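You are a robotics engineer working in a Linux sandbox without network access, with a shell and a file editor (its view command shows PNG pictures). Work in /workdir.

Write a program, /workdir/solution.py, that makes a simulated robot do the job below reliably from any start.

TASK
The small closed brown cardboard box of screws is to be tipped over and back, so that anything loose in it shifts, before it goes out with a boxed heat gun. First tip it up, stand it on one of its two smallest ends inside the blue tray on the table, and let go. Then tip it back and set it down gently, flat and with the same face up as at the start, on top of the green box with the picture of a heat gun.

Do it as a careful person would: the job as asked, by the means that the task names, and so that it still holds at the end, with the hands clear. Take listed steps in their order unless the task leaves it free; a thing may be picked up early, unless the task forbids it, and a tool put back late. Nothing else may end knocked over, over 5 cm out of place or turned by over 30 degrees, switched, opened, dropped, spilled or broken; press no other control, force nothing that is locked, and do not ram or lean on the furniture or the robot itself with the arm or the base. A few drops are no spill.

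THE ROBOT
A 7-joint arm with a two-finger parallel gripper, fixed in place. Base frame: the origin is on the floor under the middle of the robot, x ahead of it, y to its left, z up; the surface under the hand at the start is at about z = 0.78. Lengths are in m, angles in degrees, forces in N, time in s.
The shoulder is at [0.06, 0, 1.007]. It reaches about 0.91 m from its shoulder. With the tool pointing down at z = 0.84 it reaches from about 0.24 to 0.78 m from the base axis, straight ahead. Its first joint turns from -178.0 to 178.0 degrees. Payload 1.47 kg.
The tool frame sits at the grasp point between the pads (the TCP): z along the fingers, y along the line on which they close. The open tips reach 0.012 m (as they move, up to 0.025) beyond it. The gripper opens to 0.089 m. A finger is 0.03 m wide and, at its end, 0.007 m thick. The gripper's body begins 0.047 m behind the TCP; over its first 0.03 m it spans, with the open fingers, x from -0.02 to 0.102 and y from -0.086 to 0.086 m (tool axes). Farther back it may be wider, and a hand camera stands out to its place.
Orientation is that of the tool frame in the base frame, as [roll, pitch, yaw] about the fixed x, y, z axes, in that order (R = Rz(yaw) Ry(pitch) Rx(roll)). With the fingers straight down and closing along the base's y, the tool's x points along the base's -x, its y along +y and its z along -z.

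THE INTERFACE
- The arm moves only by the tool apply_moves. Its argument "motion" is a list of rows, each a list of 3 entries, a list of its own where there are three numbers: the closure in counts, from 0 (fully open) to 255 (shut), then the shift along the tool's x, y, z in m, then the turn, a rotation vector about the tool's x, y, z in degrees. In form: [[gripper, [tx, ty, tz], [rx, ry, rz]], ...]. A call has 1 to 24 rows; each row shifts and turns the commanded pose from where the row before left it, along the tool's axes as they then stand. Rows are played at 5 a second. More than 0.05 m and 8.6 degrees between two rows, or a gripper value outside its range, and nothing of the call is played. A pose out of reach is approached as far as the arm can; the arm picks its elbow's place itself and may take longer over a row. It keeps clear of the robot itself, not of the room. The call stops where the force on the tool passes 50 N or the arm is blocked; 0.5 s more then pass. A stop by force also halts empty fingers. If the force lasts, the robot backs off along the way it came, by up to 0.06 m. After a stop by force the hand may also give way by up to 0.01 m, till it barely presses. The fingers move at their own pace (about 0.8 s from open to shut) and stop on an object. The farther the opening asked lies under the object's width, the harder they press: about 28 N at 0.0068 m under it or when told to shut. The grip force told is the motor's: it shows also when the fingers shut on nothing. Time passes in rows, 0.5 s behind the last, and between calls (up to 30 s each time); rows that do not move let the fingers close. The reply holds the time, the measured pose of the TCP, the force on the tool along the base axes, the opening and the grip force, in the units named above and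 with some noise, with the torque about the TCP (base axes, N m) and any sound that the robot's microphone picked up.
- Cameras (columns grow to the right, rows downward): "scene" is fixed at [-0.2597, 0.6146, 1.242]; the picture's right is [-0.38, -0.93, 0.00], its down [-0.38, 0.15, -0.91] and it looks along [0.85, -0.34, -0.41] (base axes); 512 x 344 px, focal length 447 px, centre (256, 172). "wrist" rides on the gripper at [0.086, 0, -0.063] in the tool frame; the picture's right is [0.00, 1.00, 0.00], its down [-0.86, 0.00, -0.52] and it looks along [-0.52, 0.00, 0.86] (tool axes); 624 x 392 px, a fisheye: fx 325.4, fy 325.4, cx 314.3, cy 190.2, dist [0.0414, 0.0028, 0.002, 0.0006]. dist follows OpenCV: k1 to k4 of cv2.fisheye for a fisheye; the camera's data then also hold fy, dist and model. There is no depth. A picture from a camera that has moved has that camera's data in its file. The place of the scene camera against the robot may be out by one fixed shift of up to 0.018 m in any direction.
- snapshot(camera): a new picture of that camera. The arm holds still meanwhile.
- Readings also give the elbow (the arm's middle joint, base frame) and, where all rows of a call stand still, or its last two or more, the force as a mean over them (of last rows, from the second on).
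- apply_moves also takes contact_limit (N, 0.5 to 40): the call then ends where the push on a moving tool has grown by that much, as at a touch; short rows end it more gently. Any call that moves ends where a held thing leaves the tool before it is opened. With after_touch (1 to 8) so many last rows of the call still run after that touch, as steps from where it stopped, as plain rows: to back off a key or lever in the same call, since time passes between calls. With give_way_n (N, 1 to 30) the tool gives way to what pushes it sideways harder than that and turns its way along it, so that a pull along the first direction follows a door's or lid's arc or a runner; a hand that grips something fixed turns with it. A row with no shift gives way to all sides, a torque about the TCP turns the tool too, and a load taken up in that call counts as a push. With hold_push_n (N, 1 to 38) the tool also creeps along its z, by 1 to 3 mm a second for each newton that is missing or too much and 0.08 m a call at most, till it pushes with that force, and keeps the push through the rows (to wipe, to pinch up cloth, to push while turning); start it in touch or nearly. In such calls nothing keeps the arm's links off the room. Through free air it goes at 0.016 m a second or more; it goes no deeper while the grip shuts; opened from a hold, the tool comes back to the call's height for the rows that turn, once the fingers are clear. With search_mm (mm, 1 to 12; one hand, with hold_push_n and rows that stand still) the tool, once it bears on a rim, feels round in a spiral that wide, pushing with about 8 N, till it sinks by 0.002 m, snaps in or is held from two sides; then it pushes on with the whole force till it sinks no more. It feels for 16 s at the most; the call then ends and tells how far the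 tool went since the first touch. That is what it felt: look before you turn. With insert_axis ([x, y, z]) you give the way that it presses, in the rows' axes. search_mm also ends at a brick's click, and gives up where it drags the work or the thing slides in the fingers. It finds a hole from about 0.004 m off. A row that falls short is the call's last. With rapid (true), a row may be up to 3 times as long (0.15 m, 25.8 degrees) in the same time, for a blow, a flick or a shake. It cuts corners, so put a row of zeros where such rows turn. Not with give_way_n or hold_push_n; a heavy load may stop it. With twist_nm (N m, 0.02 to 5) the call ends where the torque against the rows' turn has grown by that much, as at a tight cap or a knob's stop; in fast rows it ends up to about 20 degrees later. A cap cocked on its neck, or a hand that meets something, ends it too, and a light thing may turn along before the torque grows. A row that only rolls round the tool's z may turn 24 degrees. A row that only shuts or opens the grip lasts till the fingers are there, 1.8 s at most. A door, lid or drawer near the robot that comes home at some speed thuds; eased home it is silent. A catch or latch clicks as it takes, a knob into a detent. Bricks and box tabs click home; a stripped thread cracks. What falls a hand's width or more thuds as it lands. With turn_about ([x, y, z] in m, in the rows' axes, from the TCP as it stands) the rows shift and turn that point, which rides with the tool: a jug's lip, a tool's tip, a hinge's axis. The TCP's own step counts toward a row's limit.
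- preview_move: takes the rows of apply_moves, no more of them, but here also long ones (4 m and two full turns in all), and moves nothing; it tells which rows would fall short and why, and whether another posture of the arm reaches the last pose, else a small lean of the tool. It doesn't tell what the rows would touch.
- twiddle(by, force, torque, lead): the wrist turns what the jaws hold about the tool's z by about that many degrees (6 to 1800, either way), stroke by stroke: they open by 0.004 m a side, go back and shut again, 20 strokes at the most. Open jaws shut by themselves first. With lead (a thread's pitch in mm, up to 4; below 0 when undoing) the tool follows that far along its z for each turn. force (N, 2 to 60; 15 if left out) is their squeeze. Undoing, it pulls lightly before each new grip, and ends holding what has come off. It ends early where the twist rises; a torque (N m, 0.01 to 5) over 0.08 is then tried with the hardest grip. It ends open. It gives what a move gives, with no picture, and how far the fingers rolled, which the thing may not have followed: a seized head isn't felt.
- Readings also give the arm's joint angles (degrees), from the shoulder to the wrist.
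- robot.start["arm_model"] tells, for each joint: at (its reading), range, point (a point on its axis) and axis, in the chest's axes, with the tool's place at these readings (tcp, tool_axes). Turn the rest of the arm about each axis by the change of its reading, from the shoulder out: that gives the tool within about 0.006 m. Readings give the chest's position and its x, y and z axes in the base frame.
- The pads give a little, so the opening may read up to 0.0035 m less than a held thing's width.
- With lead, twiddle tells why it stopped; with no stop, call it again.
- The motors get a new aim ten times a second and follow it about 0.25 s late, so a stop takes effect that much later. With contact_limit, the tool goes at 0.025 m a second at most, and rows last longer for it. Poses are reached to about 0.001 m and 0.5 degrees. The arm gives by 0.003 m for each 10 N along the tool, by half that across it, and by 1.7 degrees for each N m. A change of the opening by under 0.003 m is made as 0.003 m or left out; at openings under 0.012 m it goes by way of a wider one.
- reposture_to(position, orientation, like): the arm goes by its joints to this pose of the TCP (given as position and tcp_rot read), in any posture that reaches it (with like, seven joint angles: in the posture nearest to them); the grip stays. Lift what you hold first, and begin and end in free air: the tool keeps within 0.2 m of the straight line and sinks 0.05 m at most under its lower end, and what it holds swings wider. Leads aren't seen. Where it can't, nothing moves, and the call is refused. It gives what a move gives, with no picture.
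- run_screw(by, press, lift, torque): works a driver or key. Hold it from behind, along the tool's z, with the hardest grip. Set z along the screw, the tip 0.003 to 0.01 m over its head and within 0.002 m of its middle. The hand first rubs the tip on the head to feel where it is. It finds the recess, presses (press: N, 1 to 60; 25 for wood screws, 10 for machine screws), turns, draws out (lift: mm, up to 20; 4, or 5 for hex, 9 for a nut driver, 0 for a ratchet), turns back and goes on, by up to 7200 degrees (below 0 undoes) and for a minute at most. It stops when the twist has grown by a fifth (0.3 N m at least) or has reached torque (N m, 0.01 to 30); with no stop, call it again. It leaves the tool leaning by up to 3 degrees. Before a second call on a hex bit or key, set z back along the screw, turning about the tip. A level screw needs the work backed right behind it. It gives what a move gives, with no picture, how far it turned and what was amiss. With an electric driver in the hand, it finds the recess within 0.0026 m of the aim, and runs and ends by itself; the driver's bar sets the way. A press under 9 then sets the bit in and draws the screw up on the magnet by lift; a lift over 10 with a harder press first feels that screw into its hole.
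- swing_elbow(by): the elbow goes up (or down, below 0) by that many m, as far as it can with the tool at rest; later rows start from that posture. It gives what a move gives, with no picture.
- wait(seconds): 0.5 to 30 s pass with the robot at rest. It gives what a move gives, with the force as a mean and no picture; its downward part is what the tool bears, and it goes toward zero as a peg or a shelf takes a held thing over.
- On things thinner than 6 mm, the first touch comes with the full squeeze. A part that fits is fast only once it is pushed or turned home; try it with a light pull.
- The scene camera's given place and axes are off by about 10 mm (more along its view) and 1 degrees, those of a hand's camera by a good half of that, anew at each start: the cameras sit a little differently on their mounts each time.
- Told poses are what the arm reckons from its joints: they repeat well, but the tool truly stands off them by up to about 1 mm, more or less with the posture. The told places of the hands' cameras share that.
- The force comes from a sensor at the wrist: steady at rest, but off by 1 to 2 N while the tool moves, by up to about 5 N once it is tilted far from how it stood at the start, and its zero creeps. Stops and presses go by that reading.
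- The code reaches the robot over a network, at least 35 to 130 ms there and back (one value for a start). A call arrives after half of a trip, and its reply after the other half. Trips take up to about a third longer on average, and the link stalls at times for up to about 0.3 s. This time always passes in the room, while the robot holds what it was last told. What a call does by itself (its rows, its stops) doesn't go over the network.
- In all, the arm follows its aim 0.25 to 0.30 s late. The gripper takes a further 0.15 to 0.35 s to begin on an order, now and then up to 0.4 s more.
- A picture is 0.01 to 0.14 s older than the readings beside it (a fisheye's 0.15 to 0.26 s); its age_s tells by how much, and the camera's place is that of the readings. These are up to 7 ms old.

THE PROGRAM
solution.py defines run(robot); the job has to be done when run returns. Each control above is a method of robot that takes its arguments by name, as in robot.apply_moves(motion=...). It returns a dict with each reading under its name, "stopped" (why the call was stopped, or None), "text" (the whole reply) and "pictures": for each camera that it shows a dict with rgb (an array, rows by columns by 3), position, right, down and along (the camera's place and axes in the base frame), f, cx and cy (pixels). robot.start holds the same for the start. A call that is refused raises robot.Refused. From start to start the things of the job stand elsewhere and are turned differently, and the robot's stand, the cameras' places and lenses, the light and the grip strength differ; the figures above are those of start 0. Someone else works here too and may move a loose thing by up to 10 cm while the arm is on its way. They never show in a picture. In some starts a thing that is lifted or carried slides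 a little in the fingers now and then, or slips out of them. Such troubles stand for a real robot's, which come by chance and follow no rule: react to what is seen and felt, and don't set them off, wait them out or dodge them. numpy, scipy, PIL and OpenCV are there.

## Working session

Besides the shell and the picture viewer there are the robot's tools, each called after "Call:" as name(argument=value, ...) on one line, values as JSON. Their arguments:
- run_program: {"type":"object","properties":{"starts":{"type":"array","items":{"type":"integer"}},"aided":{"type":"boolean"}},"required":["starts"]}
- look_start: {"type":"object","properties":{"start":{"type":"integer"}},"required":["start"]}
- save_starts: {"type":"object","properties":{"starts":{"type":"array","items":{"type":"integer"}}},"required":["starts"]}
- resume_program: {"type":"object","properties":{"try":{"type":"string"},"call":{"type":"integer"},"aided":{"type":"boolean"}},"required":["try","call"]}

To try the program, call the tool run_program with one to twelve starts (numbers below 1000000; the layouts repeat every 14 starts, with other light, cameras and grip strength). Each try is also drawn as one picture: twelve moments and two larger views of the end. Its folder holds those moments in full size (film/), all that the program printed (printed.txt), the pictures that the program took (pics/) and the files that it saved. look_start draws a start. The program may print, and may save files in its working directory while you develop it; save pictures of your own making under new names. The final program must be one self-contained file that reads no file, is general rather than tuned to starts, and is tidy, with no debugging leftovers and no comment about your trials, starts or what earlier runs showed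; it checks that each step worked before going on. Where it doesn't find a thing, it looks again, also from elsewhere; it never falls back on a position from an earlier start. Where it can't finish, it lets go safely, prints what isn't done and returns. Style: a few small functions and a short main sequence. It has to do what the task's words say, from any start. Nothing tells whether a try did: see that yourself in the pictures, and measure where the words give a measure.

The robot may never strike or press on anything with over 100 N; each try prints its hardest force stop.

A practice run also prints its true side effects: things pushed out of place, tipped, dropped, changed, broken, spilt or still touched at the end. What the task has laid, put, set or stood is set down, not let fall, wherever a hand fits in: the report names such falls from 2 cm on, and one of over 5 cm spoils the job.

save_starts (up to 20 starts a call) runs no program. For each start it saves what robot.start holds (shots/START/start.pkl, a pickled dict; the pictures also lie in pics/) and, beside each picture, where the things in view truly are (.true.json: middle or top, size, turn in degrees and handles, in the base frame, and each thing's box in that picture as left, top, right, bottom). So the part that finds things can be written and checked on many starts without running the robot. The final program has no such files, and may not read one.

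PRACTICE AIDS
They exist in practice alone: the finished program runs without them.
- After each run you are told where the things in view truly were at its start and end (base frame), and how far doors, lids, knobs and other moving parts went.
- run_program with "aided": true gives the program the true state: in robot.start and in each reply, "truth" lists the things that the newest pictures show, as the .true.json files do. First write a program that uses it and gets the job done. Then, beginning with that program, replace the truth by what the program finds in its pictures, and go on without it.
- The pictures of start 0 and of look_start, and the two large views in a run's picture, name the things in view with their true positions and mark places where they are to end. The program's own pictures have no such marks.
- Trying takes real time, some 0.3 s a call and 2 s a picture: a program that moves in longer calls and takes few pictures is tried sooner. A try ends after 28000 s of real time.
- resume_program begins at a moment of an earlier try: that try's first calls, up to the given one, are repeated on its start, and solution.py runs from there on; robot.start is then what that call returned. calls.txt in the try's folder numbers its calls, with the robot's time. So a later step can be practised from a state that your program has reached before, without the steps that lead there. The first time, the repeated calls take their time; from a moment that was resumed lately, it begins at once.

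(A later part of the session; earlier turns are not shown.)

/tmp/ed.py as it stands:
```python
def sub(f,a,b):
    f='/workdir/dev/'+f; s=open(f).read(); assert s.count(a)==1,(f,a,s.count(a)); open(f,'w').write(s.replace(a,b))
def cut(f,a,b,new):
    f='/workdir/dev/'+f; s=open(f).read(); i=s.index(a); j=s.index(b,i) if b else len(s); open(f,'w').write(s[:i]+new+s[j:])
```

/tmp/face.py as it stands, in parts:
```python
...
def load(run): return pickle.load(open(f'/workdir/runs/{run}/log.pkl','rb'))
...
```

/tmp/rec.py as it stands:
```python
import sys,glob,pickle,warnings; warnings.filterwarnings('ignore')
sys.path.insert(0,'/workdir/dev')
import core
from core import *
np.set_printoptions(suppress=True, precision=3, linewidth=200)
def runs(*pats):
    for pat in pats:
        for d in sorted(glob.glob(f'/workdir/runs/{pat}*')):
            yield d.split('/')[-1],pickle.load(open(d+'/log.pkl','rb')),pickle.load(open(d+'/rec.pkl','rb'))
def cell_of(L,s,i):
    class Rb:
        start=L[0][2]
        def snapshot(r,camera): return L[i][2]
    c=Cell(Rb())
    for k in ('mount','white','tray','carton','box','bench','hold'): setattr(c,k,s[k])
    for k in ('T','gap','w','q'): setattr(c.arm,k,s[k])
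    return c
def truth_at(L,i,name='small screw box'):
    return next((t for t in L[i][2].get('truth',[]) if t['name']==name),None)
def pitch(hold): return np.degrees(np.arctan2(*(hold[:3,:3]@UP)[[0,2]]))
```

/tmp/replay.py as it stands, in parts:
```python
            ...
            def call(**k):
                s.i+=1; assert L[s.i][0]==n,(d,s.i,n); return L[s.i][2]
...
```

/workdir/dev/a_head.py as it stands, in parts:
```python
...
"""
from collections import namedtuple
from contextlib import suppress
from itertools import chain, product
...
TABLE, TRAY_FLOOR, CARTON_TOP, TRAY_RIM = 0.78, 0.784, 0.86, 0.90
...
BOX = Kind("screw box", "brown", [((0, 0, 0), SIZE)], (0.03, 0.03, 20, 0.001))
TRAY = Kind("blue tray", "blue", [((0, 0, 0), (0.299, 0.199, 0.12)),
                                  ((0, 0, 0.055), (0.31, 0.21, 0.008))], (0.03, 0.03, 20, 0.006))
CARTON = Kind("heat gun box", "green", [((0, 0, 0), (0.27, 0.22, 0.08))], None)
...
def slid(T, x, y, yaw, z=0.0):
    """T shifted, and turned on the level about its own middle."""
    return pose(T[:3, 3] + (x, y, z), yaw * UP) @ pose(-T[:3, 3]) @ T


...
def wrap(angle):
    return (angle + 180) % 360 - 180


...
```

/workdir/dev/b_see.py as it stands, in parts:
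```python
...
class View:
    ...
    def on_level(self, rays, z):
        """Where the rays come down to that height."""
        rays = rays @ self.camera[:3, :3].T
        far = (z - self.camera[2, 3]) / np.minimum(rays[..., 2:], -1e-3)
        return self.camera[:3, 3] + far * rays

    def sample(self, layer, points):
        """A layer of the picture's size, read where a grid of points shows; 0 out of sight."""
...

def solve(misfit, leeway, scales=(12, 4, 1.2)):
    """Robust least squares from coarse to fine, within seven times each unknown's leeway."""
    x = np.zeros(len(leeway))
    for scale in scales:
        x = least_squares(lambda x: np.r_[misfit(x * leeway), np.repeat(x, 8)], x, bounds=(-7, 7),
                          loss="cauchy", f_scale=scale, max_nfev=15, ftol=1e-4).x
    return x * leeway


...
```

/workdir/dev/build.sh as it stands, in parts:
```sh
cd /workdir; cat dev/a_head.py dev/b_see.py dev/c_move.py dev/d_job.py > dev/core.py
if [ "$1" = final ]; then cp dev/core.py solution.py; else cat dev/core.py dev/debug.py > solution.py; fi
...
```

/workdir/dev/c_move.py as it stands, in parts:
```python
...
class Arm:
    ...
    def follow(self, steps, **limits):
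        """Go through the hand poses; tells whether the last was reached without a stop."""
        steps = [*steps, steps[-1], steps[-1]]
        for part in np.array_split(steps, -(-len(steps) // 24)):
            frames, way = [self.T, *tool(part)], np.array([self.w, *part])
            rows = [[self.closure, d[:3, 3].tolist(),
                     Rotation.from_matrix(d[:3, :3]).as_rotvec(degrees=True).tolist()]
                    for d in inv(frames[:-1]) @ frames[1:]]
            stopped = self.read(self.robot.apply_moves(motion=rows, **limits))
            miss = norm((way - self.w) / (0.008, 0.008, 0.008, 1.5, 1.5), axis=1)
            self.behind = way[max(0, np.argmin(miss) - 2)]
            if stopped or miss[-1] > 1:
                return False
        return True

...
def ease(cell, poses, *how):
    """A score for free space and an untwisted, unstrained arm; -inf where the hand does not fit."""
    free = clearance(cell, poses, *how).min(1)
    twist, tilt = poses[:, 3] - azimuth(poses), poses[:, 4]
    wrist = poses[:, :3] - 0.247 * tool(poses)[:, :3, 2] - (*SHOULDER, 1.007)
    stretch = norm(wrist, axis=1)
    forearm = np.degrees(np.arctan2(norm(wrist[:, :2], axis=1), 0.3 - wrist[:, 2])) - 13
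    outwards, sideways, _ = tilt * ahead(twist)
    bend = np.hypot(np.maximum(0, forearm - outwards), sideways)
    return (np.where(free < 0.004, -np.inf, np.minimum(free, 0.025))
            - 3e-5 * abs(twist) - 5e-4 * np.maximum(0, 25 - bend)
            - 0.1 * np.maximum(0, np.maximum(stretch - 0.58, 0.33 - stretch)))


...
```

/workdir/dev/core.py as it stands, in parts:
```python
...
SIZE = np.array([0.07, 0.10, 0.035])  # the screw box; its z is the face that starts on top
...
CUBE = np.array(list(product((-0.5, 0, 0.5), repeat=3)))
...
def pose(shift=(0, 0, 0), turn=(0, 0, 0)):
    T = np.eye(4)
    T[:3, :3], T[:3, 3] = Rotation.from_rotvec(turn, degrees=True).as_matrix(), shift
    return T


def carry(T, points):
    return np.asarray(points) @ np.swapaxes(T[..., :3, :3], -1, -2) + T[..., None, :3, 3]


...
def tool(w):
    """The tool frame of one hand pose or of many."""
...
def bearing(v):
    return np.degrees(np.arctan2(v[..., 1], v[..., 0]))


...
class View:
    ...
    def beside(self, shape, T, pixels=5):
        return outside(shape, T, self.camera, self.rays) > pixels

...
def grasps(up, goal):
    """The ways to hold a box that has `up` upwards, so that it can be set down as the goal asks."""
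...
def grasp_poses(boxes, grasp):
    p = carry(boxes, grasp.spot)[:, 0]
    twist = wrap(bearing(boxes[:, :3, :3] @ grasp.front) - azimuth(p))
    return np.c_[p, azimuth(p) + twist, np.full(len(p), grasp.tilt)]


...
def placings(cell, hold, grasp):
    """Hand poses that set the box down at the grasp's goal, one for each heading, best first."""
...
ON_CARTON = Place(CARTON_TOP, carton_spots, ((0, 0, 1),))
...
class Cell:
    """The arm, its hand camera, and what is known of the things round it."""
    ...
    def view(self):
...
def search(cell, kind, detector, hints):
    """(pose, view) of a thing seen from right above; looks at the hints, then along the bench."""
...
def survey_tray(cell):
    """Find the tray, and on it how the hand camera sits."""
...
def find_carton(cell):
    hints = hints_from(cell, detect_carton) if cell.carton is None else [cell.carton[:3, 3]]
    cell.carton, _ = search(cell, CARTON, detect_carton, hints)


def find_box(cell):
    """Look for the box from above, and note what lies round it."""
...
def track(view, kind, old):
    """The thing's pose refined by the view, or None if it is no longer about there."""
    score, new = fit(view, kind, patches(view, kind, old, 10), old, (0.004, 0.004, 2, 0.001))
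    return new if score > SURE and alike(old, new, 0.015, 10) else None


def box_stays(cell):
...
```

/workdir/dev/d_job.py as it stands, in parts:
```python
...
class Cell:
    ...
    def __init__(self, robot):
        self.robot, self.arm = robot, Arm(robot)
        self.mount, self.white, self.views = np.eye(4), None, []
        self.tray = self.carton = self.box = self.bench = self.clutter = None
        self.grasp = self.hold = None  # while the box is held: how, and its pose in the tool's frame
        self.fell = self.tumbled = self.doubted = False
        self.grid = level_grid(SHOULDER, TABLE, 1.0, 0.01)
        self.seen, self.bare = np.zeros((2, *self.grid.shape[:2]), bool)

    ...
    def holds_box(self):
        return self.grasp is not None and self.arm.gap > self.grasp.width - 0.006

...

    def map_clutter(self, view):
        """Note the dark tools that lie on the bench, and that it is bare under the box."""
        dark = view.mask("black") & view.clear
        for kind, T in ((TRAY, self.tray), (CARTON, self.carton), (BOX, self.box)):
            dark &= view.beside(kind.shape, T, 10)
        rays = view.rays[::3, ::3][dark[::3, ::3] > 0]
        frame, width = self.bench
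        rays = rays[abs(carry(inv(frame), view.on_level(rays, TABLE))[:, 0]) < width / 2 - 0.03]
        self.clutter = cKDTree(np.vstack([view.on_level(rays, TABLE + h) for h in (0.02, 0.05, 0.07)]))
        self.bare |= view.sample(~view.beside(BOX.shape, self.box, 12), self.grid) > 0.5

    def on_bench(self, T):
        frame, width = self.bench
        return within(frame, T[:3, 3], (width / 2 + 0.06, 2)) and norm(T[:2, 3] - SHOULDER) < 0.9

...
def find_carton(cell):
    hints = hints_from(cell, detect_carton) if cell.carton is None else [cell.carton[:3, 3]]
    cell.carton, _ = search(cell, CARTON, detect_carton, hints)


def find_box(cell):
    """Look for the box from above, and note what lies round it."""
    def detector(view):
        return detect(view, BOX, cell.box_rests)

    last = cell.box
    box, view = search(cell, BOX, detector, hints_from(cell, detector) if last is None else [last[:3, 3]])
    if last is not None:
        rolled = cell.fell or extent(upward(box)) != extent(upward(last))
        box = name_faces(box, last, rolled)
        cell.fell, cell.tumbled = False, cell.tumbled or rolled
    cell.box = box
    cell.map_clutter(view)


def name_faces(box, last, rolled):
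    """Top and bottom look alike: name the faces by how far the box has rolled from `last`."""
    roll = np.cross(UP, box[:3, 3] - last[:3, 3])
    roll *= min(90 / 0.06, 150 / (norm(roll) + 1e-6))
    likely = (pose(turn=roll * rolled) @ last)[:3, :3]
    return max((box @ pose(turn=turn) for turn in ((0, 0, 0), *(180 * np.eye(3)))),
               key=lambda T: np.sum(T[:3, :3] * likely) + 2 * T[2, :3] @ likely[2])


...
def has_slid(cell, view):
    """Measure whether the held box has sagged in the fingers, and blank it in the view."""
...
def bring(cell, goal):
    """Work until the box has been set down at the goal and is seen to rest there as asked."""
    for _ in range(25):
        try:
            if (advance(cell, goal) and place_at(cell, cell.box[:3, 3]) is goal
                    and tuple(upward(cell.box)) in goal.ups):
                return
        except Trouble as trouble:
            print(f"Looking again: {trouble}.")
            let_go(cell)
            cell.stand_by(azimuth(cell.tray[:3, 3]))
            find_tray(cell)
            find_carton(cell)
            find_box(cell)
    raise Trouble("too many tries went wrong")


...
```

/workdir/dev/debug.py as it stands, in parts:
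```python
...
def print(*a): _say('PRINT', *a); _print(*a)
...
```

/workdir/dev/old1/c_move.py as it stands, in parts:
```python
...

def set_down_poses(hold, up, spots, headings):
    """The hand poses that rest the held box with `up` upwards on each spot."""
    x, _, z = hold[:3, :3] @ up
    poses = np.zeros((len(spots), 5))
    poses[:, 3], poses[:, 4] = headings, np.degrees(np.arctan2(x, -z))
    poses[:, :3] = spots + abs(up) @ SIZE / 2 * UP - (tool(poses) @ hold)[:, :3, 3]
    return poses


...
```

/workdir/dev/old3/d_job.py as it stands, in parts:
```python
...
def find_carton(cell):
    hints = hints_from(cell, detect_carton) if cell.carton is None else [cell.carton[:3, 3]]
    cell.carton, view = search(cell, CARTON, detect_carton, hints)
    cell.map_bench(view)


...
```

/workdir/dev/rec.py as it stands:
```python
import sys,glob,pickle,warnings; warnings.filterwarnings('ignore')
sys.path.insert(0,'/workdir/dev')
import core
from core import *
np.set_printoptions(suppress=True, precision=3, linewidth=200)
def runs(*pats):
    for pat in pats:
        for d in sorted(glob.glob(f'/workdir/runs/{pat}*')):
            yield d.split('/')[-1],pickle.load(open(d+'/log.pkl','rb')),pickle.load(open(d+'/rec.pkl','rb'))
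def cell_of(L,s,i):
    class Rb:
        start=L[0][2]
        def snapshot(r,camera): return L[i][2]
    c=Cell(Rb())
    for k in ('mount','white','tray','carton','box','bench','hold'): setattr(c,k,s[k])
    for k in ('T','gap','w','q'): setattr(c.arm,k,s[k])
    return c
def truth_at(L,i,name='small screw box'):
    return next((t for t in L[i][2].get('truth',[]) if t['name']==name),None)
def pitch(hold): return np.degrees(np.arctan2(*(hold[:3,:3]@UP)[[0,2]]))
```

View /workdir/dev/v.png

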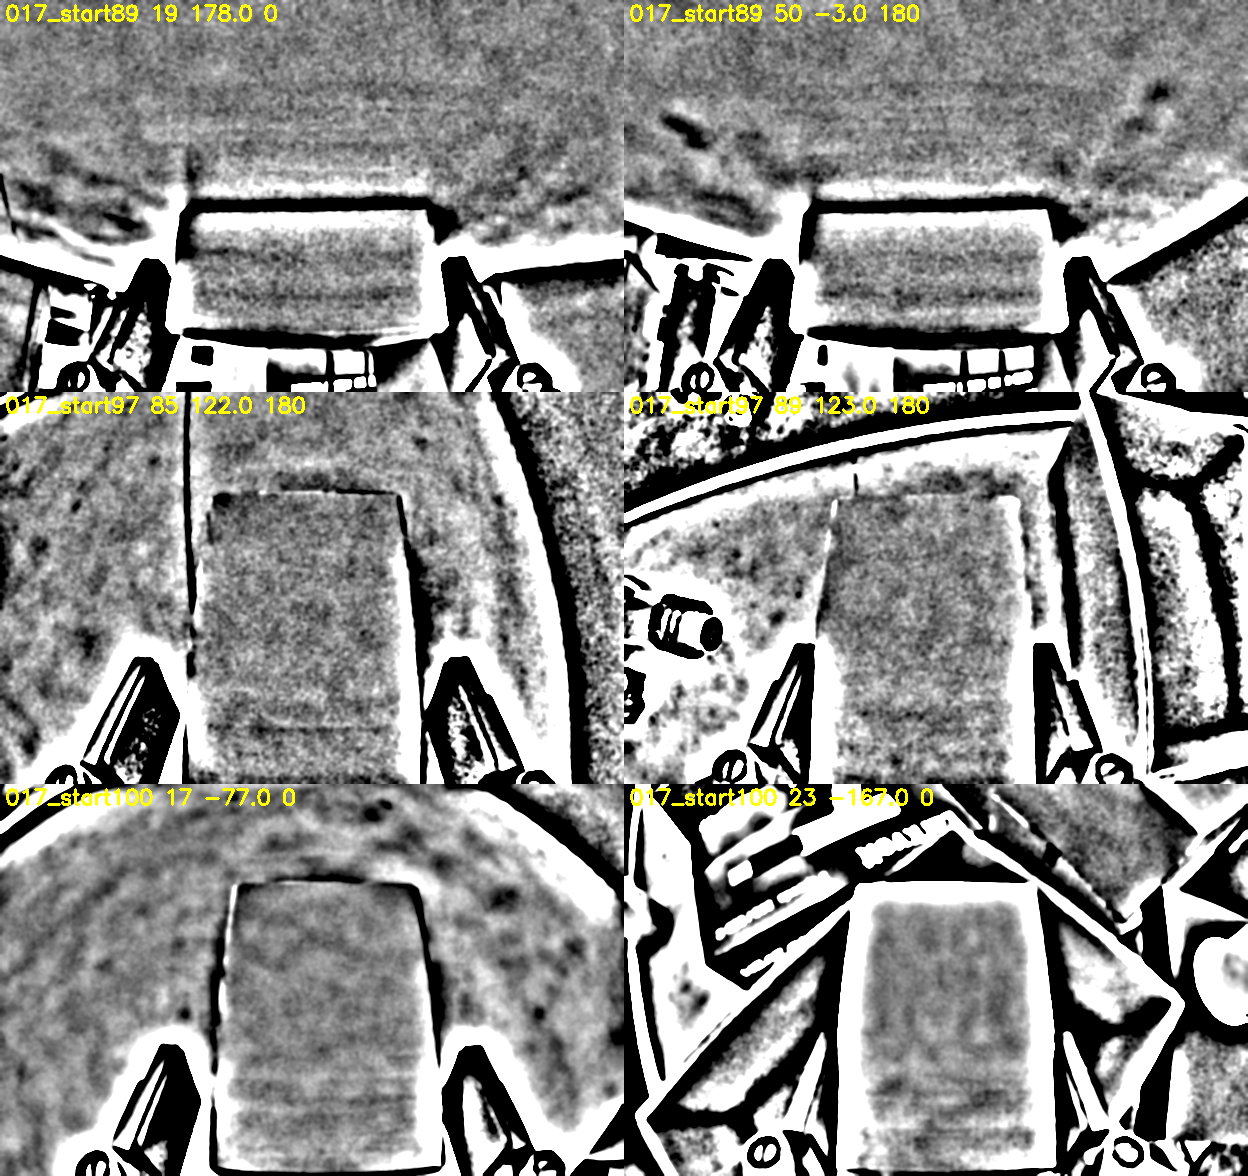

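```bash
cd /workdir/dev; export OMP_NUM_THREADS=1; python3 replay.py 017; cat > fall_data.py <<'EOF'
from rec import *
F=[]
for run,L,R in runs('012','013','014','015','016','017','018','019','02'):
    for k,(name,a,b) in enumerate(R):
        if name!='release' or a['hold'] is None: continue
        i=a['i']; call=L[i]
        if a['gap']>0.064 or call[0]!='apply_moves': continue
        # truth before / after
        before=next(truth_at(L,j) for j in range(i-1,0,-1) if truth_at(L,j))
        nxt=next(((n,a2,b2) for n,a2,b2 in R[k+1:] if n=='find_box'),None)
        if not nxt: continue
        after=truth_at(L,nxt[2]['i'])
        if not after: continue
        prev=next(L[j][2] for j in range(i-1,0,-1) if 'position' in L[j][2] and L[j][0]!='snapshot')
        F.append(dict(run=run,i=i,a=a,last=b['box'],found=nxt[2]['box'],before=before,after=after,call=call[1],reply={k:v for k,v in call[2].items() if k!='pictures'},prev={k:v for k,v in prev.items() if k!='pictures'}))
pickle.dump(F,open('/tmp/falls.pkl','wb')); print(len(F))
EOF
python3 fall_data.py; python3 - <<'EOF'
from rec import *
F=pickle.load(open('/tmp/falls.pkl','rb'))
for f in F:
    T=f['a']['tray']; l=carry(inv(T),f['last'][:3,3])[0]; e=carry(inv(T),f['after']['centre'])[0]
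    pts=carry(inv(T)@f['last'],CUBE*SIZE); 
    d=(abs(pts[:,:2])-(0.15,0.1)).max(1)
    lt=np.degrees(np.arccos(f['last'][2,2])); ft=np.degrees(np.arccos(np.clip(f['found'][2,2],-1,1)))
    print('%-12s %3d rim[%+4.0f %+4.0f] z%.2f lasttilt %3.0f -> true %3d judged %3.0f  moved %3.0f  dyaw %+4.0f %s %s'%(f['run'].replace('_start','s'),f['i'],1000*d.min(),1000*d.max(),f['last'][2,3],lt,f['after']['tilt'],ft,1000*norm(l[:2]-e[:2]),(bearing(f['found'][:3,1])-bearing(f['last'][:3,1])+90)%180-90,'WRONG' if abs(ft-f['after']['tilt'])>45 else '', [x for x in f['reply']['text'].split('\n') if x.startswith('heard')]))
EOF
```

```text
017_start100 12; 017_start101 12; 017_start102 18; 017_start86 22; 017_start89 30; 017_start93 36; 017_start94 46; 017_start95 21; 017_start96 47; 017_start97 49; 017_start98 15; 017_start99 18; 62
012s4         19 rim[ -94  +12] z0.94 lasttilt   0 -> true  90 judged  90  moved  32  dyaw  +27  []
012s7         56 rim[ -99  -36] z0.87 lasttilt  15 -> true   0 judged   0  moved   5  dyaw   +3  []
013s12        39 rim[ +20 +102] z0.94 lasttilt   0 -> true   0 judged   0  moved  19  dyaw   +8  ['heard: thud']
013s12        70 rim[-100  -37] z0.85 lasttilt  50 -> true   0 judged   0  moved  30  dyaw   -1  []
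013s12        86 rim[ -97  -17] z0.91 lasttilt   0 -> true   0 judged   0  moved   4  dyaw   +0  ['heard: thud']
013s12       102 rim[-100   -4] z0.94 lasttilt   0 -> true   0 judged   0  moved   6  dyaw   -5  ['heard: thud']
013s26        38 rim[ +83 +162] z0.87 lasttilt   0 -> true   0 judged   0  moved   4  dyaw   -0  []
013s26        59 rim[-100  -39] z0.94 lasttilt   7 -> true   0 judged   0  moved   7  dyaw   +1  []
013s26       127 rim[ -94  -41] z0.86 lasttilt  14 -> true   0 judged   0  moved   3  dyaw   +2  []
013s26       144 rim[ -87  -29] z0.94 lasttilt   0 -> true   0 judged   0  moved   6  dyaw   +2  ['heard: thud']
013s26       169 rim[ -99  -35] z0.86 lasttilt   0 -> true   0 judged   0  moved   1  dyaw   -1  []
013s4         60 rim[ -96  -29] z0.85 lasttilt  55 -> true   0 judged   0  moved  25  dyaw   -1  []
014s61        38 rim[ -12  +84] z0.95 lasttilt  10 -> true 180 judged 180  moved  85  dyaw  -13  []
014s61        71 rim[ -93  -39] z0.94 lasttilt 176 -> true 180 judged 180  moved  12  dyaw   +1  ['heard: thud']
014s64        21 rim[ -94  -32] z0.88 lasttilt  15 -> true   0 judged   0  moved   5  dyaw   -6  []
014s64        70 rim[ -92  -28] z0.88 lasttilt  15 -> true   0 judged   0  moved   5  dyaw   -7  []
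014s65        86 rim[ +99 +189] z0.89 lasttilt   0 -> true   0 judged   0  moved   3  dyaw   +0  []
014s65       125 rim[ +71 +161] z0.91 lasttilt   0 -> true   0 judged   0  moved   6  dyaw   -6  ['heard: thud']
014s69        26 rim[-100  -39] z0.94 lasttilt   7 -> true   0 judged   0  moved   3  dyaw   -1  ['heard: thud']
014s69        73 rim[ -89  -11] z0.94 lasttilt   0 -> true   0 judged   0  moved   2  dyaw   -1  ['heard: thud']
014s69       121 rim[ -95  -28] z0.86 lasttilt  33 -> true   0 judged   0  moved  14  dyaw   -6  []
014s70        33 rim[ +44 +166] z0.87 lasttilt   0 -> true   0 judged   0  moved   0  dyaw   -0  []
014s70        71 rim[ +53 +172] z0.91 lasttilt 180 -> true 180 judged 180  moved   5  dyaw   -9  ['heard: thud']
014s70       110 rim[ -98  -28] z0.85 lasttilt 118 -> true 180 judged 180  moved  23  dyaw   +0  []
014s70       129 rim[ -66  +20] z0.95 lasttilt 170 -> true   0 judged   0  moved  81  dyaw  +72  ['heard: thud']
014s71        57 rim[ -93  -29] z0.86 lasttilt  15 -> true   0 judged   0  moved   4  dyaw   +1  []
015s76        35 rim[ -91   -6] z0.94 lasttilt   0 -> true 180 judged 180  moved  86  dyaw  +19  []
015s76        79 rim[ -99  +23] z0.94 lasttilt 180 -> true   0 judged   0  moved  95  dyaw   +8  ['heard: thud']
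015s76       115 rim[ -93  -30] z0.94 lasttilt   0 -> true   0 judged   0  moved  22  dyaw   +2  ['heard: thud']
015s77        38 rim[ +42 +136] z0.94 lasttilt   0 -> true   0 judged   0  moved   7  dyaw  +10  ['heard: thud']
015s77        81 rim[ -90  -27] z0.86 lasttilt  20 -> true   0 judged   0  moved   8  dyaw   +3  []
015s79        89 rim[+115 +194] z0.85 lasttilt   0 -> true   0 judged   0  moved   2  dyaw   +0  []
016s76        46 rim[ -90   -5] z0.94 lasttilt   0 -> true   0 judged   0  moved  35  dyaw   +4  ['heard: thud']
016s76        76 rim[ -99  -26] z0.91 lasttilt   0 -> true   0 judged   0  moved   0  dyaw   -1  ['heard: thud']
016s76        94 rim[ -92  -35] z0.93 lasttilt   0 -> true   0 judged   0  moved   1  dyaw   -1  ['heard: thud']
016s76       127 rim[ -80  +31] z0.95 lasttilt   0 -> true  90 judged  90  moved  10  dyaw   +3  []
016s76       169 rim[ -95  -38] z0.94 lasttilt   8 -> true   0 judged   0  moved   3  dyaw   -1  ['heard: thud']
016s84        66 rim[ -97  -36] z0.85 lasttilt  65 -> true   0 judged   0  moved  31  dyaw   -1  []
016s85        41 rim[ +29 +122] z0.94 lasttilt   1 -> true   0 judged   0  moved   8  dyaw   +0  ['heard: thud']
016s85        58 rim[ +36 +126] z0.91 lasttilt   0 -> true   0 judged   0  moved   2  dyaw   +0  ['heard: thud']
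016s85        75 rim[ +37 +126] z0.91 lasttilt   0 -> true   0 judged   0  moved   2  dyaw   +1  ['heard: thud']
016s85        96 rim[ -99  -29] z0.85 lasttilt  70 -> true   0 judged   0  moved  34  dyaw  -11  []
016s85       112 rim[ -94   -8] z0.89 lasttilt   0 -> true   0 judged   0  moved   2  dyaw   +0  []
016s86        66 rim[ -99  -12] z0.94 lasttilt  15 -> true   0 judged   0  moved   5  dyaw  +13  ['heard: thud']
016s89        36 rim[ -97  -30] z0.86 lasttilt  20 -> true   0 judged   0  moved  18  dyaw   +8  []
017s86        20 rim[+146 +267] z0.86 lasttilt   1 -> true   0 judged   0  moved   2  dyaw   -0  []
017s86        55 rim[-100  -18] z0.87 lasttilt  45 -> true   0 judged   0  moved  25  dyaw   -6  []
017s89        55 rim[ -83  -11] z0.95 lasttilt 180 -> true   0 judged 180  moved  50  dyaw  -16 WRONG ['heard: thud']
017s93        33 rim[ -34  +65] z0.95 lasttilt   0 -> true  90 judged  90  moved 109  dyaw  +74  []
017s93        61 rim[+102 +161] z0.81 lasttilt  91 -> true  90 judged  90  moved 222  dyaw  -40  []
017s93        75 rim[ -98  -25] z0.95 lasttilt  90 -> true  90 judged  90  moved   7  dyaw   -4  ['heard: thud']
017s93        95 rim[ -96  -16] z0.86 lasttilt  90 -> true  90 judged  90  moved  32  dyaw   +0  []
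017s94        22 rim[  +3 +125] z0.95 lasttilt   0 -> true   0 judged   0  moved   4  dyaw  +10  []
017s94        41 rim[ -91   +9] z0.95 lasttilt   0 -> true 180 judged 180  moved 116  dyaw   +6  []
017s94       138 rim[ -99  -41] z0.83 lasttilt  90 -> true   0 judged   0  moved  29  dyaw   -0  []
017s94       150 rim[-100  -40] z0.95 lasttilt  15 -> true   0 judged   0  moved   6  dyaw  -12  []
017s96        37 rim[ +87 +165] z0.92 lasttilt   0 -> true   0 judged   0  moved   4  dyaw  -10  ['heard: thud']
017s96        56 rim[ +20 +113] z0.95 lasttilt   0 -> true   0 judged   0  moved   6  dyaw   -1  []
017s96        87 rim[-100  -40] z0.92 lasttilt  15 -> true   0 judged   0  moved  15  dyaw  -12  []
017s96       140 rim[ -98  -36] z0.95 lasttilt   1 -> true   0 judged   0  moved  10  dyaw  -12  ['heard: thud']
017s97        25 rim[-100  +10] z0.95 lasttilt   0 -> true 180 judged 180  moved  87  dyaw  +62  []
017s97        42 rim[ -98  -18] z0.92 lasttilt 180 -> true 180 judged 180  moved   2  dyaw   -4  []
```

```bash
cd /workdir/dev; export OMP_NUM_THREADS=1; cat > fall_test.py <<'EOF'
from rec import *
import re
F=pickle.load(open('/tmp/falls.pkl','rb'))
for f in F:
    p=f['prev']; T=pose(p['position']); T[:3,:3]=Rotation.from_euler('xyz',p['tcp_rot'],degrees=True).as_matrix(); Ts=[T]
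    for _,s,r in f['call']['motion']: Ts.append(Ts[-1]@pose(s,r))
    Ts=np.array(Ts); B=(Ts@f['a']['hold'])[:,:3,3]
    u=np.linspace(0,len(B)-1,(len(B)-1)*10+1); Bi=np.array([np.interp(u,range(len(B)),B[:,k]) for k in range(3)]).T
    stop=u[np.argmin(norm(Bi-(f['a']['T']@f['a']['hold'])[:3,3],axis=1))]
    m=re.search(r'row (\d+)',f['reply']['stopped'] or ''); N=int(m[1]) if m else None
    k=int(max(1,min(len(B)-1,round(stop)-1))); v=B[k]-B[k-1]
    if norm(v[:2])<0.012 or abs(v[2])>0.006: continue
    d=norm(Bi[:,:2]-f['after']['centre'][:2],axis=1); land=u[np.argmin(d)]
    print('%-9s %3d rows %2d N %s stop %.1f land %.1f (N-land %s, stop-land %.1f) off %2.0f step %2.0f tilt %s->%s dt %.1f'%(f['run'].replace('_start','s'),f['i'],len(B)-1,N,stop,land,'%.1f'%(N-land) if N else None,stop-land,1000*d.min(),1000*norm(v),f['before']['tilt'],f['after']['tilt'],f['reply']['time_s']-p['time_s']))
print(F[-1]['reply']['stopped'])
EOF
python3 fall_test.py
```

```text
012s4      19 rows  9 N 8 stop 7.0 land 4.9 (N-land 3.1, stop-land 2.1) off 32 step 31 tilt 1->90 dt 2.5
013s12     39 rows 12 N 5 stop 4.4 land 2.6 (N-land 2.4, stop-land 1.8) off  1 step 31 tilt 0->0 dt 1.9
013s26    144 rows 18 N 7 stop 6.4 land 4.4 (N-land 2.6, stop-land 2.0) off  1 step 17 tilt 1->0 dt 4.5
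014s61     38 rows 10 N 7 stop 6.9 land 5.1 (N-land 1.9, stop-land 1.8) off 85 step 29 tilt 4->180 dt 2.9
014s70    129 rows 22 N 10 stop 9.6 land 5.0 (N-land 5.0, stop-land 4.6) off 69 step 13 tilt 180->0 dt 3.4
015s76     35 rows 13 N 11 stop 10.9 land 11.0 (N-land 0.0, stop-land -0.1) off 47 step 28 tilt 1->180 dt 3.6
015s76     79 rows 14 N 11 stop 10.1 land 11.9 (N-land -0.9, stop-land -1.8) off 39 step 23 tilt 180->0 dt 3.6
015s77     38 rows 10 N 3 stop 2.9 land 1.2 (N-land 1.8, stop-land 1.7) off  6 step 28 tilt 1->0 dt 1.9
016s76     46 rows 13 N 13 stop 11.0 land 10.2 (N-land 2.8, stop-land 0.8) off  1 step 28 tilt 0->0 dt 3.7
016s76    127 rows 14 N 9 stop 8.8 land 7.2 (N-land 1.8, stop-land 1.6) off  8 step 23 tilt 1->90 dt 3.0
016s85     41 rows 16 N 5 stop 4.6 land 2.7 (N-land 2.3, stop-land 1.9) off  1 step 25 tilt 4->0 dt 2.1
017s89     55 rows 10 N 8 stop 7.7 land 7.9 (N-land 0.1, stop-land -0.2) off  4 step 27 tilt 180->0 dt 2.8
017s93     33 rows 11 N 6 stop 5.9 land 1.0 (N-land 5.0, stop-land 4.9) off 64 step 29 tilt 1->90 dt 2.8
017s93     75 rows 11 N 10 stop 9.0 land 7.2 (N-land 2.8, stop-land 1.8) off  5 step 30 tilt 90->90 dt 3.8
017s94     22 rows 13 N 6 stop 5.9 land 4.1 (N-land 1.9, stop-land 1.8) off  2 step 26 tilt 0->0 dt 2.7
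017s94     41 rows  9 N 8 stop 8.5 land 8.5 (N-land -0.5, stop-land 0.0) off 70 step 26 tilt 0->180 dt 3.3
017s96     56 rows 12 N 5 stop 4.1 land 2.2 (N-land 2.8, stop-land 1.9) off  1 step 31 tilt 0->0 dt 2.6
017s96    140 rows 15 N 5 stop 4.3 land 2.3 (N-land 2.7, stop-land 2.0) off  4 step 27 tilt 1->0 dt 1.8
017s97     25 rows 10 N 8 stop 7.9 land 8.0 (N-land 0.0, stop-land -0.1) off 54 step 30 tilt 0->180 dt 3.2
stopped in row 10: the held thing left the tool; the commanded pose is now the measured one
```

```bash
cd /workdir/dev; export OMP_NUM_THREADS=1; python3 sheet3.py 017_start97:109,129,133,163
```

```text
(no output)
```

View /workdir/dev/v.png

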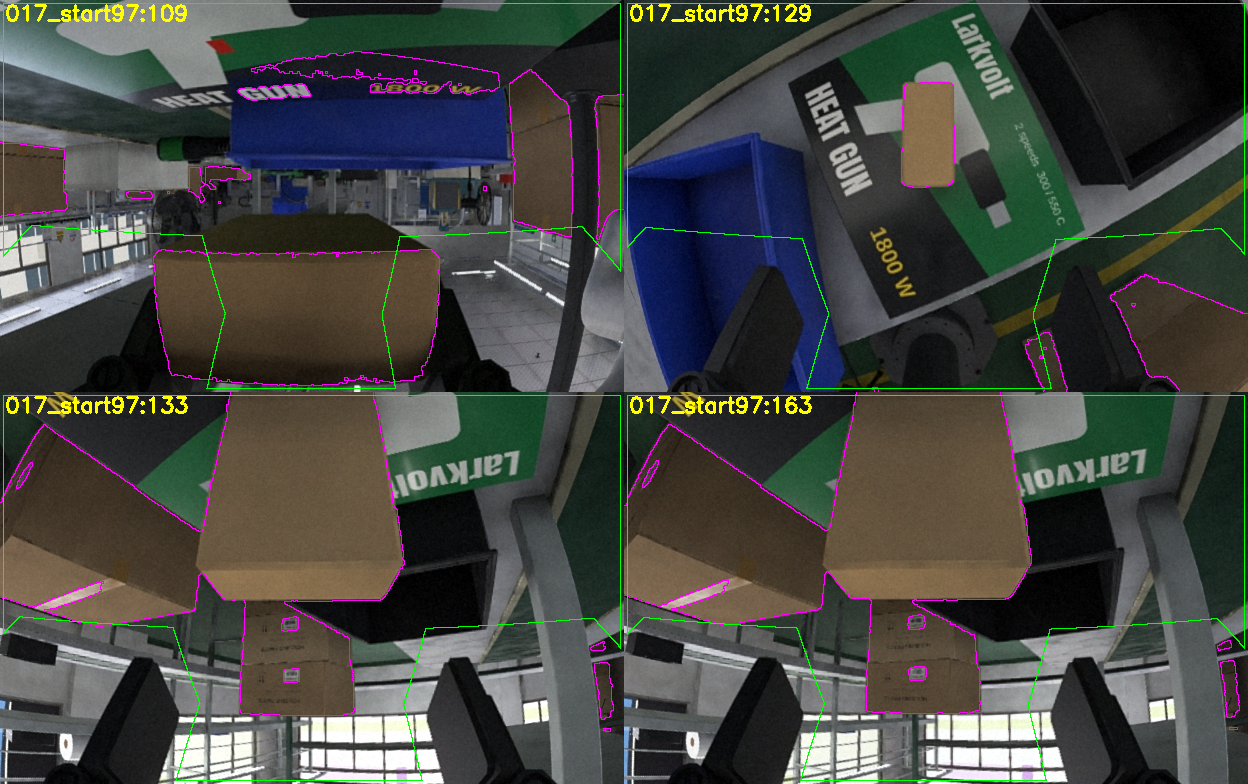

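```bash
cd /workdir/dev; export OMP_NUM_THREADS=1; cat box_test.py; cat > track_data.py <<'EOF'
from rec import *
D=[]
for run,L,R in runs('014','015','016','017','018'):
    for name,a,b in R:
        if name=='box_stays':
            i=a['i']+1; t=truth_at(L,i)
            if t is None: continue
            D.append((run,i,a,t,[L[0],*[None]*(i-1),L[i]]))
pickle.dump(D,open('/tmp/track.pkl','wb')); print(len(D))
EOF
python3 track_data.py
```

```text
from rec import *
F=[];S=[]
for run,L,R in runs(*sys.argv[1:]):
    if norm(R[-1][1]['mount'][:3,3])>0.05: continue
    for name,a,b in R:
        i=b['i']
        if name=='find_box' and b['box'] is not None and L[i][0]=='snapshot':
            t=truth_at(L,i); s=dict(b); s['box']=a['box']; c=cell_of(L,s,i); v=c.view(); sc,T=detect(v,BOX,c.box_rests)
            if t is None: print(run,i,'find: no truth',sc); continue
            e=norm(T[:3,3]-t['centre']) if T is not None else 9; F.append((sc,e,norm(b['box'][:3,3]-t['centre'])))
            if sc<0.75 or e>0.006: print(run,i,'find s%.2f e%.0f'%(sc,1000*e),t['centre'],t['tilt'],flush=True)
        if name=='box_stays':
            t=truth_at(L,i); c=cell_of(L,a,i); got=[]
            if t is None: continue
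            f=core.fit
            def spy(*x): r=f(*x); got.append(r); return r
            core.fit=spy; ok=box_stays(c); core.fit=f
            moved=norm(a['box'][:3,3]-t['centre']); e=norm(c.box[:3,3]-t['centre'])
            if moved<0.012: S.append((got[0][0],e,norm(b['box'][:3,3]-t['centre'])))
            if ok!=(moved<0.015) or ok and (e>0.006 or got[0][0]<0.65): print(run,i,'stays',ok,'s%.2f moved %.0f e%.0f'%(got[0][0],1000*moved,1000*e),'z%.3f t%+.0f'%(a['w'][2],a['w'][4]),flush=True)
for n,x in (('find',F),('stays',S)): x=np.array(x); print(n,len(x),'score',np.percentile(x[:,0],[0,5,50]),'err',1000*np.percentile(x[:,1],[50,95,100]),'before',1000*np.percentile(x[:,2],[50,95,100]))
433
```

```bash
cd /workdir/dev; export OMP_NUM_THREADS=1; cat > track_test.py <<'EOF'
from rec import *
D=pickle.load(open('/tmp/track.pkl','rb'))
old_patches=core.patches
def make(th,sig):
    def patches(view, kind, T, pixels):
        mask=view.mask(kind.colour)
        shade=np.log(cv2.GaussianBlur(view.rgb.sum(2),(0,0),sig))
        smooth=np.hypot(*np.gradient(shade))<th
        count, labels = cv2.connectedComponents(mask&smooth,connectivity=4)
        area = np.bincount(labels.ravel())
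        hits = np.bincount(labels[~view.beside(kind.shape, T, pixels)], minlength=count)
        foreign=(hits<0.3*area)&(np.arange(count)>0)
        rest=mask&~cv2.dilate(np.uint8(foreign[labels]),np.ones((5,5)))
        rest=cv2.morphologyEx(rest,cv2.MORPH_OPEN,np.ones((5,5)))
        count, labels = cv2.connectedComponents(rest)
        area = np.bincount(labels.ravel())
        hits = np.bincount(labels[~view.beside(kind.shape, T, pixels)], minlength=count)
        keep = (hits > 0.3 * area) & (area > 60) & (np.arange(count) > 0)
        return keep[labels].astype(np.uint8)
    return patches
def make2(th,sig):
    def patches(view, kind, T, pixels):
        mask=view.mask(kind.colour)
        shade=np.log(cv2.GaussianBlur(view.rgb.sum(2),(0,0),sig))
        count, labels = cv2.connectedComponents(mask&(np.hypot(*np.gradient(shade))<th),connectivity=4)
        area = np.bincount(labels.ravel())
        hits = np.bincount(labels[~view.beside(kind.shape, T, pixels)], minlength=count)
        keep = (hits > 0.3 * area) & (area > 60) & (np.arange(count) > 0)
        return mask&cv2.dilate(np.uint8(keep[labels]),np.ones((9,9)))
    return patches
V={'old':old_patches,'b.03':make2(0.03,1.0),'b.05':make2(0.05,1.0),'a.04':make(0.04,1.0)}
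S={k:[] for k in V}
for run,i,a,t,L in D:
    moved=norm(a['box'][:3,3]-t['centre']); row=[]
    for k,p in V.items():
        core.patches=p; c=cell_of(L,a,i); got=[]; f=core.fit
        def spy(*x): r=f(*x); got.append(r); return r
        core.fit=spy; ok=box_stays(c); core.fit=f
        S[k].append((moved,got[0][0],norm(got[0][1][:3,3]-t['centre']),ok)); row.append('%s %.2f/%2.0f%s'%(k,got[0][0],1000*S[k][-1][2],'' if ok else '!'))
    x=np.array([S[k][-1] for k in V])
    if moved<0.012 and (x[:,1].min()<0.68 or x[:,2].max()>0.007) or moved>0.015 and x[:,3].any(): print(run.replace('_start','s'),i,'moved %.0f z%.3f t%+.0f'%(1000*moved,a['w'][2],a['w'][4]),' | '.join(row),flush=True)
for k,x in S.items(): x=np.array(x); x=x[x[:,0]<0.012]; print(k,len(x),'score',np.percentile(x[:,1],[0,2,10,50]),'err',1000*np.percentile(x[:,2],[50,95,100]))
EOF
time python3 track_test.py
```

```text
014s64 49 moved 1 z0.940 t-30 old 0.96/ 2 | b.03 0.45/21! | b.05 0.96/ 2 | a.04 0.96/ 2
014s69 84 moved 1 z0.941 t-7 old 0.96/ 1 | b.03 0.56/ 8 | b.05 0.96/ 1 | a.04 0.96/ 1
014s69 99 moved 2 z0.940 t-30 old 0.96/ 3 | b.03 0.37/22! | b.05 0.96/ 3 | a.04 0.96/ 3
015s74 50 moved 1 z0.940 t-37 old 0.93/ 7 | b.03 0.92/ 8 | b.05 0.93/ 7 | a.04 0.93/ 7
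015s74 52 moved 7 z0.940 t-37 old 0.93/ 7 | b.03 0.94/ 8 | b.05 0.93/ 7 | a.04 0.93/ 7
015s76 108 moved 1 z0.940 t-30 old 0.93/ 5 | b.03 0.91/ 8 | b.05 0.92/ 5 | a.04 0.93/ 5
015s79 105 moved 5 z0.808 t-30 old 0.63/ 4 | b.03 0.82/ 4 | b.05 0.85/ 4 | a.04 0.92/ 4
016s76 164 moved 3 z0.940 t+30 old 0.74/ 3 | b.03 0.63/ 3 | b.05 0.64/ 2 | a.04 0.74/ 3
016s89 48 moved 2 z0.940 t-30 old 0.97/ 2 | b.03 0.35/22! | b.05 0.96/ 3 | a.04 0.97/ 2
017s96 113 moved 2 z0.940 t+7 old 0.94/ 3 | b.03 0.76/ 7 | b.05 0.75/ 7 | a.04 0.94/ 3
017s96 131 moved 1 z0.940 t+60 old 0.94/ 1 | b.03 0.66/ 2 | b.05 0.94/ 1 | a.04 0.94/ 1
017s97 38 moved 1 z0.940 t-30 old 0.97/ 1 | b.03 0.37/20! | b.05 0.25/20! | a.04 0.97/ 1
017s97 53 moved 1 z0.940 t-30 old 0.95/ 1 | b.03 0.35/20! | b.05 0.33/21! | a.04 0.95/ 1
017s97 133 moved 1 z1.007 t-37 old 0.29/ 3! | b.03 0.90/ 3 | b.05 0.88/ 2 | a.04 0.90/ 3
017s97 143 moved 1 z1.008 t-38 old 0.33/ 3! | b.03 0.80/ 2 | b.05 0.75/ 3 | a.04 0.78/ 3
017s97 153 moved 1 z1.009 t-37 old 0.30/ 3! | b.03 0.79/ 2 | b.05 0.89/ 2 | a.04 0.91/ 2
017s97 163 moved 1 z1.008 t-38 old 0.60/ 3 | b.03 0.76/ 3 | b.05 0.88/ 3 | a.04 0.91/ 3
old 421 score [0.286 0.751 0.912 0.948] err [1.909 4.129 7.204]
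b.03 421 score [0.346 0.702 0.892 0.944] err [ 2.03   4.732 22.339]
b.05 421 score [0.251 0.784 0.914 0.947] err [ 1.945  4.225 20.689]
a.04 421 score [0.705 0.841 0.915 0.948] err [1.913 4.129 7.185]
real	2m55.932s
user	2m39.834s
sys	0m16.891s
```

```bash
cd /workdir/dev; export OMP_NUM_THREADS=1; python3 - <<'EOF'
from ed import *
cut('b_see.py','def patches(','def solve(','''def patches(view, kind, T, pixels):
    """The patches of the kind's colour that lie for a good part on or near its shape at T.

    Things of the same colour behind it are parted from it where the shade jumps."""
    def belonging(mask):
        labels = cv2.connectedComponents(mask, connectivity=4)[1]
        return mask & (np.bincount(labels.ravel(), near.ravel() - 0.3) > 0)[labels]

    mask, near = view.mask(kind.colour), ~view.beside(kind.shape, T, pixels)
    shade = np.log(cv2.GaussianBlur(view.rgb.sum(2), (0, 0), 1))
    even = mask & (np.hypot(*np.gradient(shade)) < 0.04)
    rest = mask & ~cv2.dilate(even & ~belonging(even), np.ones((5, 5)))
    return belonging(cv2.morphologyEx(rest, cv2.MORPH_OPEN, np.ones((5, 5))))


''')
# clutter round the carton too
cut('d_job.py','    def map_clutter(','    def on_bench(','''    def map_clutter(self, view, kind, height):
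        """Note the dark things on the bench round that kind of thing, taken to be so high."""
        dark = view.mask("black") & view.clear
        for known, T in ((TRAY, self.tray), (CARTON, self.carton), (BOX, self.box)):
            if T is not None:
                dark &= view.beside(known.shape, T, 10)
        rays = view.rays[::3, ::3][dark[::3, ::3] > 0]
        feet, (frame, width) = view.on_level(rays, TABLE), self.bench
        rays = rays[(abs(carry(inv(frame), feet)[:, 0]) < width / 2 - 0.03)
                    & (norm(feet[:, :2] - view.camera[:2, 3], axis=1) < 0.4)]
        self.dark[kind.name] = np.vstack([view.on_level(rays, TABLE + h)
                                          for h in np.arange(height, 0.01, -0.025)])
        self.clutter = cKDTree(np.vstack([*self.dark.values()]))

''')
sub('d_job.py','''    cell.carton, _ = search(cell, CARTON, detect_carton, hints)
''','''    cell.carton, view = search(cell, CARTON, detect_carton, hints)
    cell.map_clutter(view, CARTON, TRAY_RIM - TABLE)
''')
sub('d_job.py','''    cell.map_clutter(view)
''','''    cell.map_clutter(view, BOX, 0.07)
    cell.bare |= view.sample(~view.beside(BOX.shape, box, 12), cell.grid) > 0.5
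''')
sub('d_job.py','''self.mount, self.white, self.views = np.eye(4), None, []''','''self.mount, self.white, self.views, self.dark = np.eye(4), None, [], {}
        self.mishaps = []  # hand poses at which a step failed''')
# shun failed poses
sub('c_move.py','''    return (np.where(free < 0.004, -np.inf, np.minimum(free, 0.025))
''','''    mishaps = sum(np.exp(-norm(wrap(poses - w) / (0.06, 0.06, 1, 40, 20), axis=1) ** 2) for w in cell.mishaps)
    return (np.where(free < 0.004, -np.inf, np.minimum(free, 0.025)) - 0.01 * mishaps
''')
sub('d_job.py','''            print(f"Looking again: {trouble}.")
''','''            print(f"Looking again: {trouble}.")
            if cell.holds_box() or not cell.grasp:
                cell.mishaps.append(cell.arm.w)
''')
# where the hand was when the box left it
sub('a_head.py','''"""
from collections''','''"""
import re
from collections''')
sub('c_move.py','''            self.behind = way[max(0, np.argmin(miss) - 2)]
''','''            row = int(re.search(r"(?<=row )\\d+|$", stopped or "")[0] or 0)
            self.behind = way[max(0, np.argmin(miss) - 2, row - 3)]
''')
sub('d_job.py','min(90 / 0.06,','min(90 / 0.042,')
EOF
sh build.sh; python3 - <<'EOF'
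from rec import *
D=pickle.load(open('/tmp/slid.pkl','rb'))
for run,i,a,b,t,L in D:
    c=cell_of(L,a,i); v=c.view(); old=a['T']@a['hold']; true=np.array(t['centre'])
    r=has_slid(c,v)
    if r or norm(true-old[:3,3])>0.012: print(run,i,r,'true d %.0f'%(1000*norm(true-old[:3,3])),'err',(1000*((a['T']@c.hold)[:3,3]-true)).round(),t['tilt'],np.degrees(np.arccos(abs((a['T']@c.hold)[2,2]))).round())
EOF
cat survey_test.py
```

```text
1097 dev/core.py
012_start26 20 True true d 24 err [-0.  1. -2.] 0 1.0
012_start7 20 True true d 20 err [-1. -2. -4.] 0 2.0
013_start12 20 True true d 21 err [ 3.  2. -0.] 0 1.0
014_start65 164 False true d 12 err [-2.  1. 12.] 5 9.0
015_start77 20 True true d 20 err [-1. -3. -2.] 0 2.0
015_start81 48 True true d 21 err [ 1. -0. -5.] 0 2.0
016_start76 112 True true d 7 err [-2. -2. -7.] 2 4.0
016_start85 24 True true d 21 err [-1. -0. -1.] 0 1.0
016_start86 38 True true d 19 err [-0. -1. -6.] 30 27.0
016_start86 40 True true d 20 err [-0. -1. -6.] 30 27.0
016_start86 43 True true d 19 err [-1. -0. -6.] 28 25.0
016_start89 72 True true d 22 err [ 1. -1. -5.] 42 41.0
016_start89 74 True true d 22 err [ 1. -0. -5.] 42 41.0
from rec import *
rng=np.random.default_rng(0); bad=0;n=0
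for run,L,R in runs('012','013','014'):
    t=next(t for i in range(len(L)) for t in L[i][2].get('truth',[]) if t['name']=='parts tray' and 'top' in t); T=np.array(t['top'][:2])
    out=[]
    for trial in range(4):
        err=np.eye(4) if trial==0 else pose(rng.normal(0,(0.003,0.003,0.008)),rng.normal(0,0.3,3))
        vs=[]
        for i in (4,6):
            c=Cell(type('R',(),dict(start=L[0][2],snapshot=lambda s,camera,i=i:L[i][2]))()); c.arm.read(L[i-1][2]); v=c.view(); v.told=v.camera=v.told@err; vs.append(v)
        s,tray=detect(vs[0],TRAY,tray_rests)
        w=bench_colour(np.vstack([v.rgb for v in vs]))
        for v in vs: v.white=w
        m,tr=calibrate(vs,tray)
        for v in vs: v.camera=v.told@m
        p=min(proof(v,TRAY,v.mask('blue'),tr) for v in vs)
        out.append('s%.2f e%2.0f > p%.2f e%2.0f y%+.0f z%+.0f'%(s,1000*norm(tray[:2,3]-T),p,1000*norm(tr[:2,3]-T),(bearing(tr[:3,0])-t['yaw']+90)%180-90,1000*m[2,3]))
    print(run,' | '.join(out),flush=True)
```

```bash
cd /workdir/dev; export OMP_NUM_THREADS=1; cat > clutter_test.py <<'EOF'
from rec import *
ims=[]
for run,L,R in runs(*sys.argv[1:]):
    class Rb:
        start=L[0][2]; i=0
        class Refused(Exception): pass
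        def __getattr__(s,n):
            def call(**k):
                s.i+=1; assert L[s.i][0]==n,(run,s.i,n); return L[s.i][2]
            return call
    c=Cell(Rb())
    try: survey_tray(c); find_carton(c); find_box(c)
    except Exception as e: print(run,'broke',repr(e)); continue
    im=np.full((330,330,3),255,np.uint8); px=lambda p: np.int32(np.round(np.c_[300-p[:,1]*300-20,310-p[:,0]*300]))
    im[tuple(np.clip(px(c.grid[c.bare]),0,329).T[::-1])]=200
    for P in c.dark.values():
        for p,q in zip(P,px(P)):
            cv2.circle(im,tuple(map(int,q)),1,(int(255*(p[2]-TABLE)/0.12),0,0),-1)
    for T,s,col in ((c.tray,(0.31,0.21),(0,0,255)),(c.carton,(0.27,0.22),(0,160,0)),(c.box,(0.07,0.1),(200,120,0))):
        cv2.polylines(im,[px(carry(T,np.array([(1,1,0),(1,-1,0),(-1,-1,0),(-1,1,0)])*(*s,0)/2))],True,col,1)
    hs=[]
    for g in grasps(np.array([0,1.,0]),ON_CARTON):
        if g.tilt in (-37.5,30):
            B=pose((0.4,0.3,0.834),(90,0,0)); w=grasp_poses(B[None],g)[0]; hs.append(len(placings(c,inv(tool(w))@B,g)))
    print(run,'mount',c.mount[:3,3]*1000,'tray diff',1000*norm(c.tray[:3,3]-R[0][1]['tray'][:3,3]).round(4),'headings',hs,{k:len(v) for k,v in c.dark.items()})
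    cv2.putText(im,run,(5,15),0,0.5,(0,0,0),1); ims.append(im)
while len(ims)%4: ims.append(ims[0]*0)
cv2.imwrite('v.png',np.vstack([np.hstack(ims[i:i+4]) for i in range(0,len(ims),4)])[...,::-1])
EOF
python3 clutter_test.py 017
```

```text
017_start100 mount [-2.605  1.548  5.741] tray diff 0.0 headings [16, 0] {'heat gun box': 4360, 'screw box': 0}
017_start101 mount [-3.112 -4.623  2.567] tray diff 0.0 headings [12, 1] {'heat gun box': 12275, 'screw box': 189}
017_start102 mount [-6.862  3.441 -6.02 ] tray diff 0.1 headings [13, 3] {'heat gun box': 12095, 'screw box': 351}
017_start86 mount [-3.384  0.04   8.314] tray diff 0.0 headings [18, 0] {'heat gun box': 4100, 'screw box': 0}
017_start89 mount [4.988 1.937 4.021] tray diff 0.0 headings [15, 3] {'heat gun box': 7845, 'screw box': 363}
017_start93 broke Trouble('the arm was stopped on its way')
017_start94 broke Trouble('the arm was stopped on its way')
017_start95 mount [ 0.445  0.176 -0.052] tray diff 0.0 headings [12, 0] {'heat gun box': 13430, 'screw box': 2031}
017_start96 mount [ 3.557  3.065 -4.83 ] tray diff 0.0 headings [18, 1] {'heat gun box': 8535, 'screw box': 1128}
017_start97 mount [ 4.638 -0.196  8.189] tray diff 0.0 headings [14, 2] {'heat gun box': 15200, 'screw box': 1137}
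017_start98 mount [-6.141  2.204  4.216] tray diff 0.1 headings [14, 3] {'heat gun box': 10255, 'screw box': 246}
017_start99 mount [ 2.627  1.707 -5.172] tray diff 0.0 headings [14, 3] {'heat gun box': 9455, 'screw box': 117}
```

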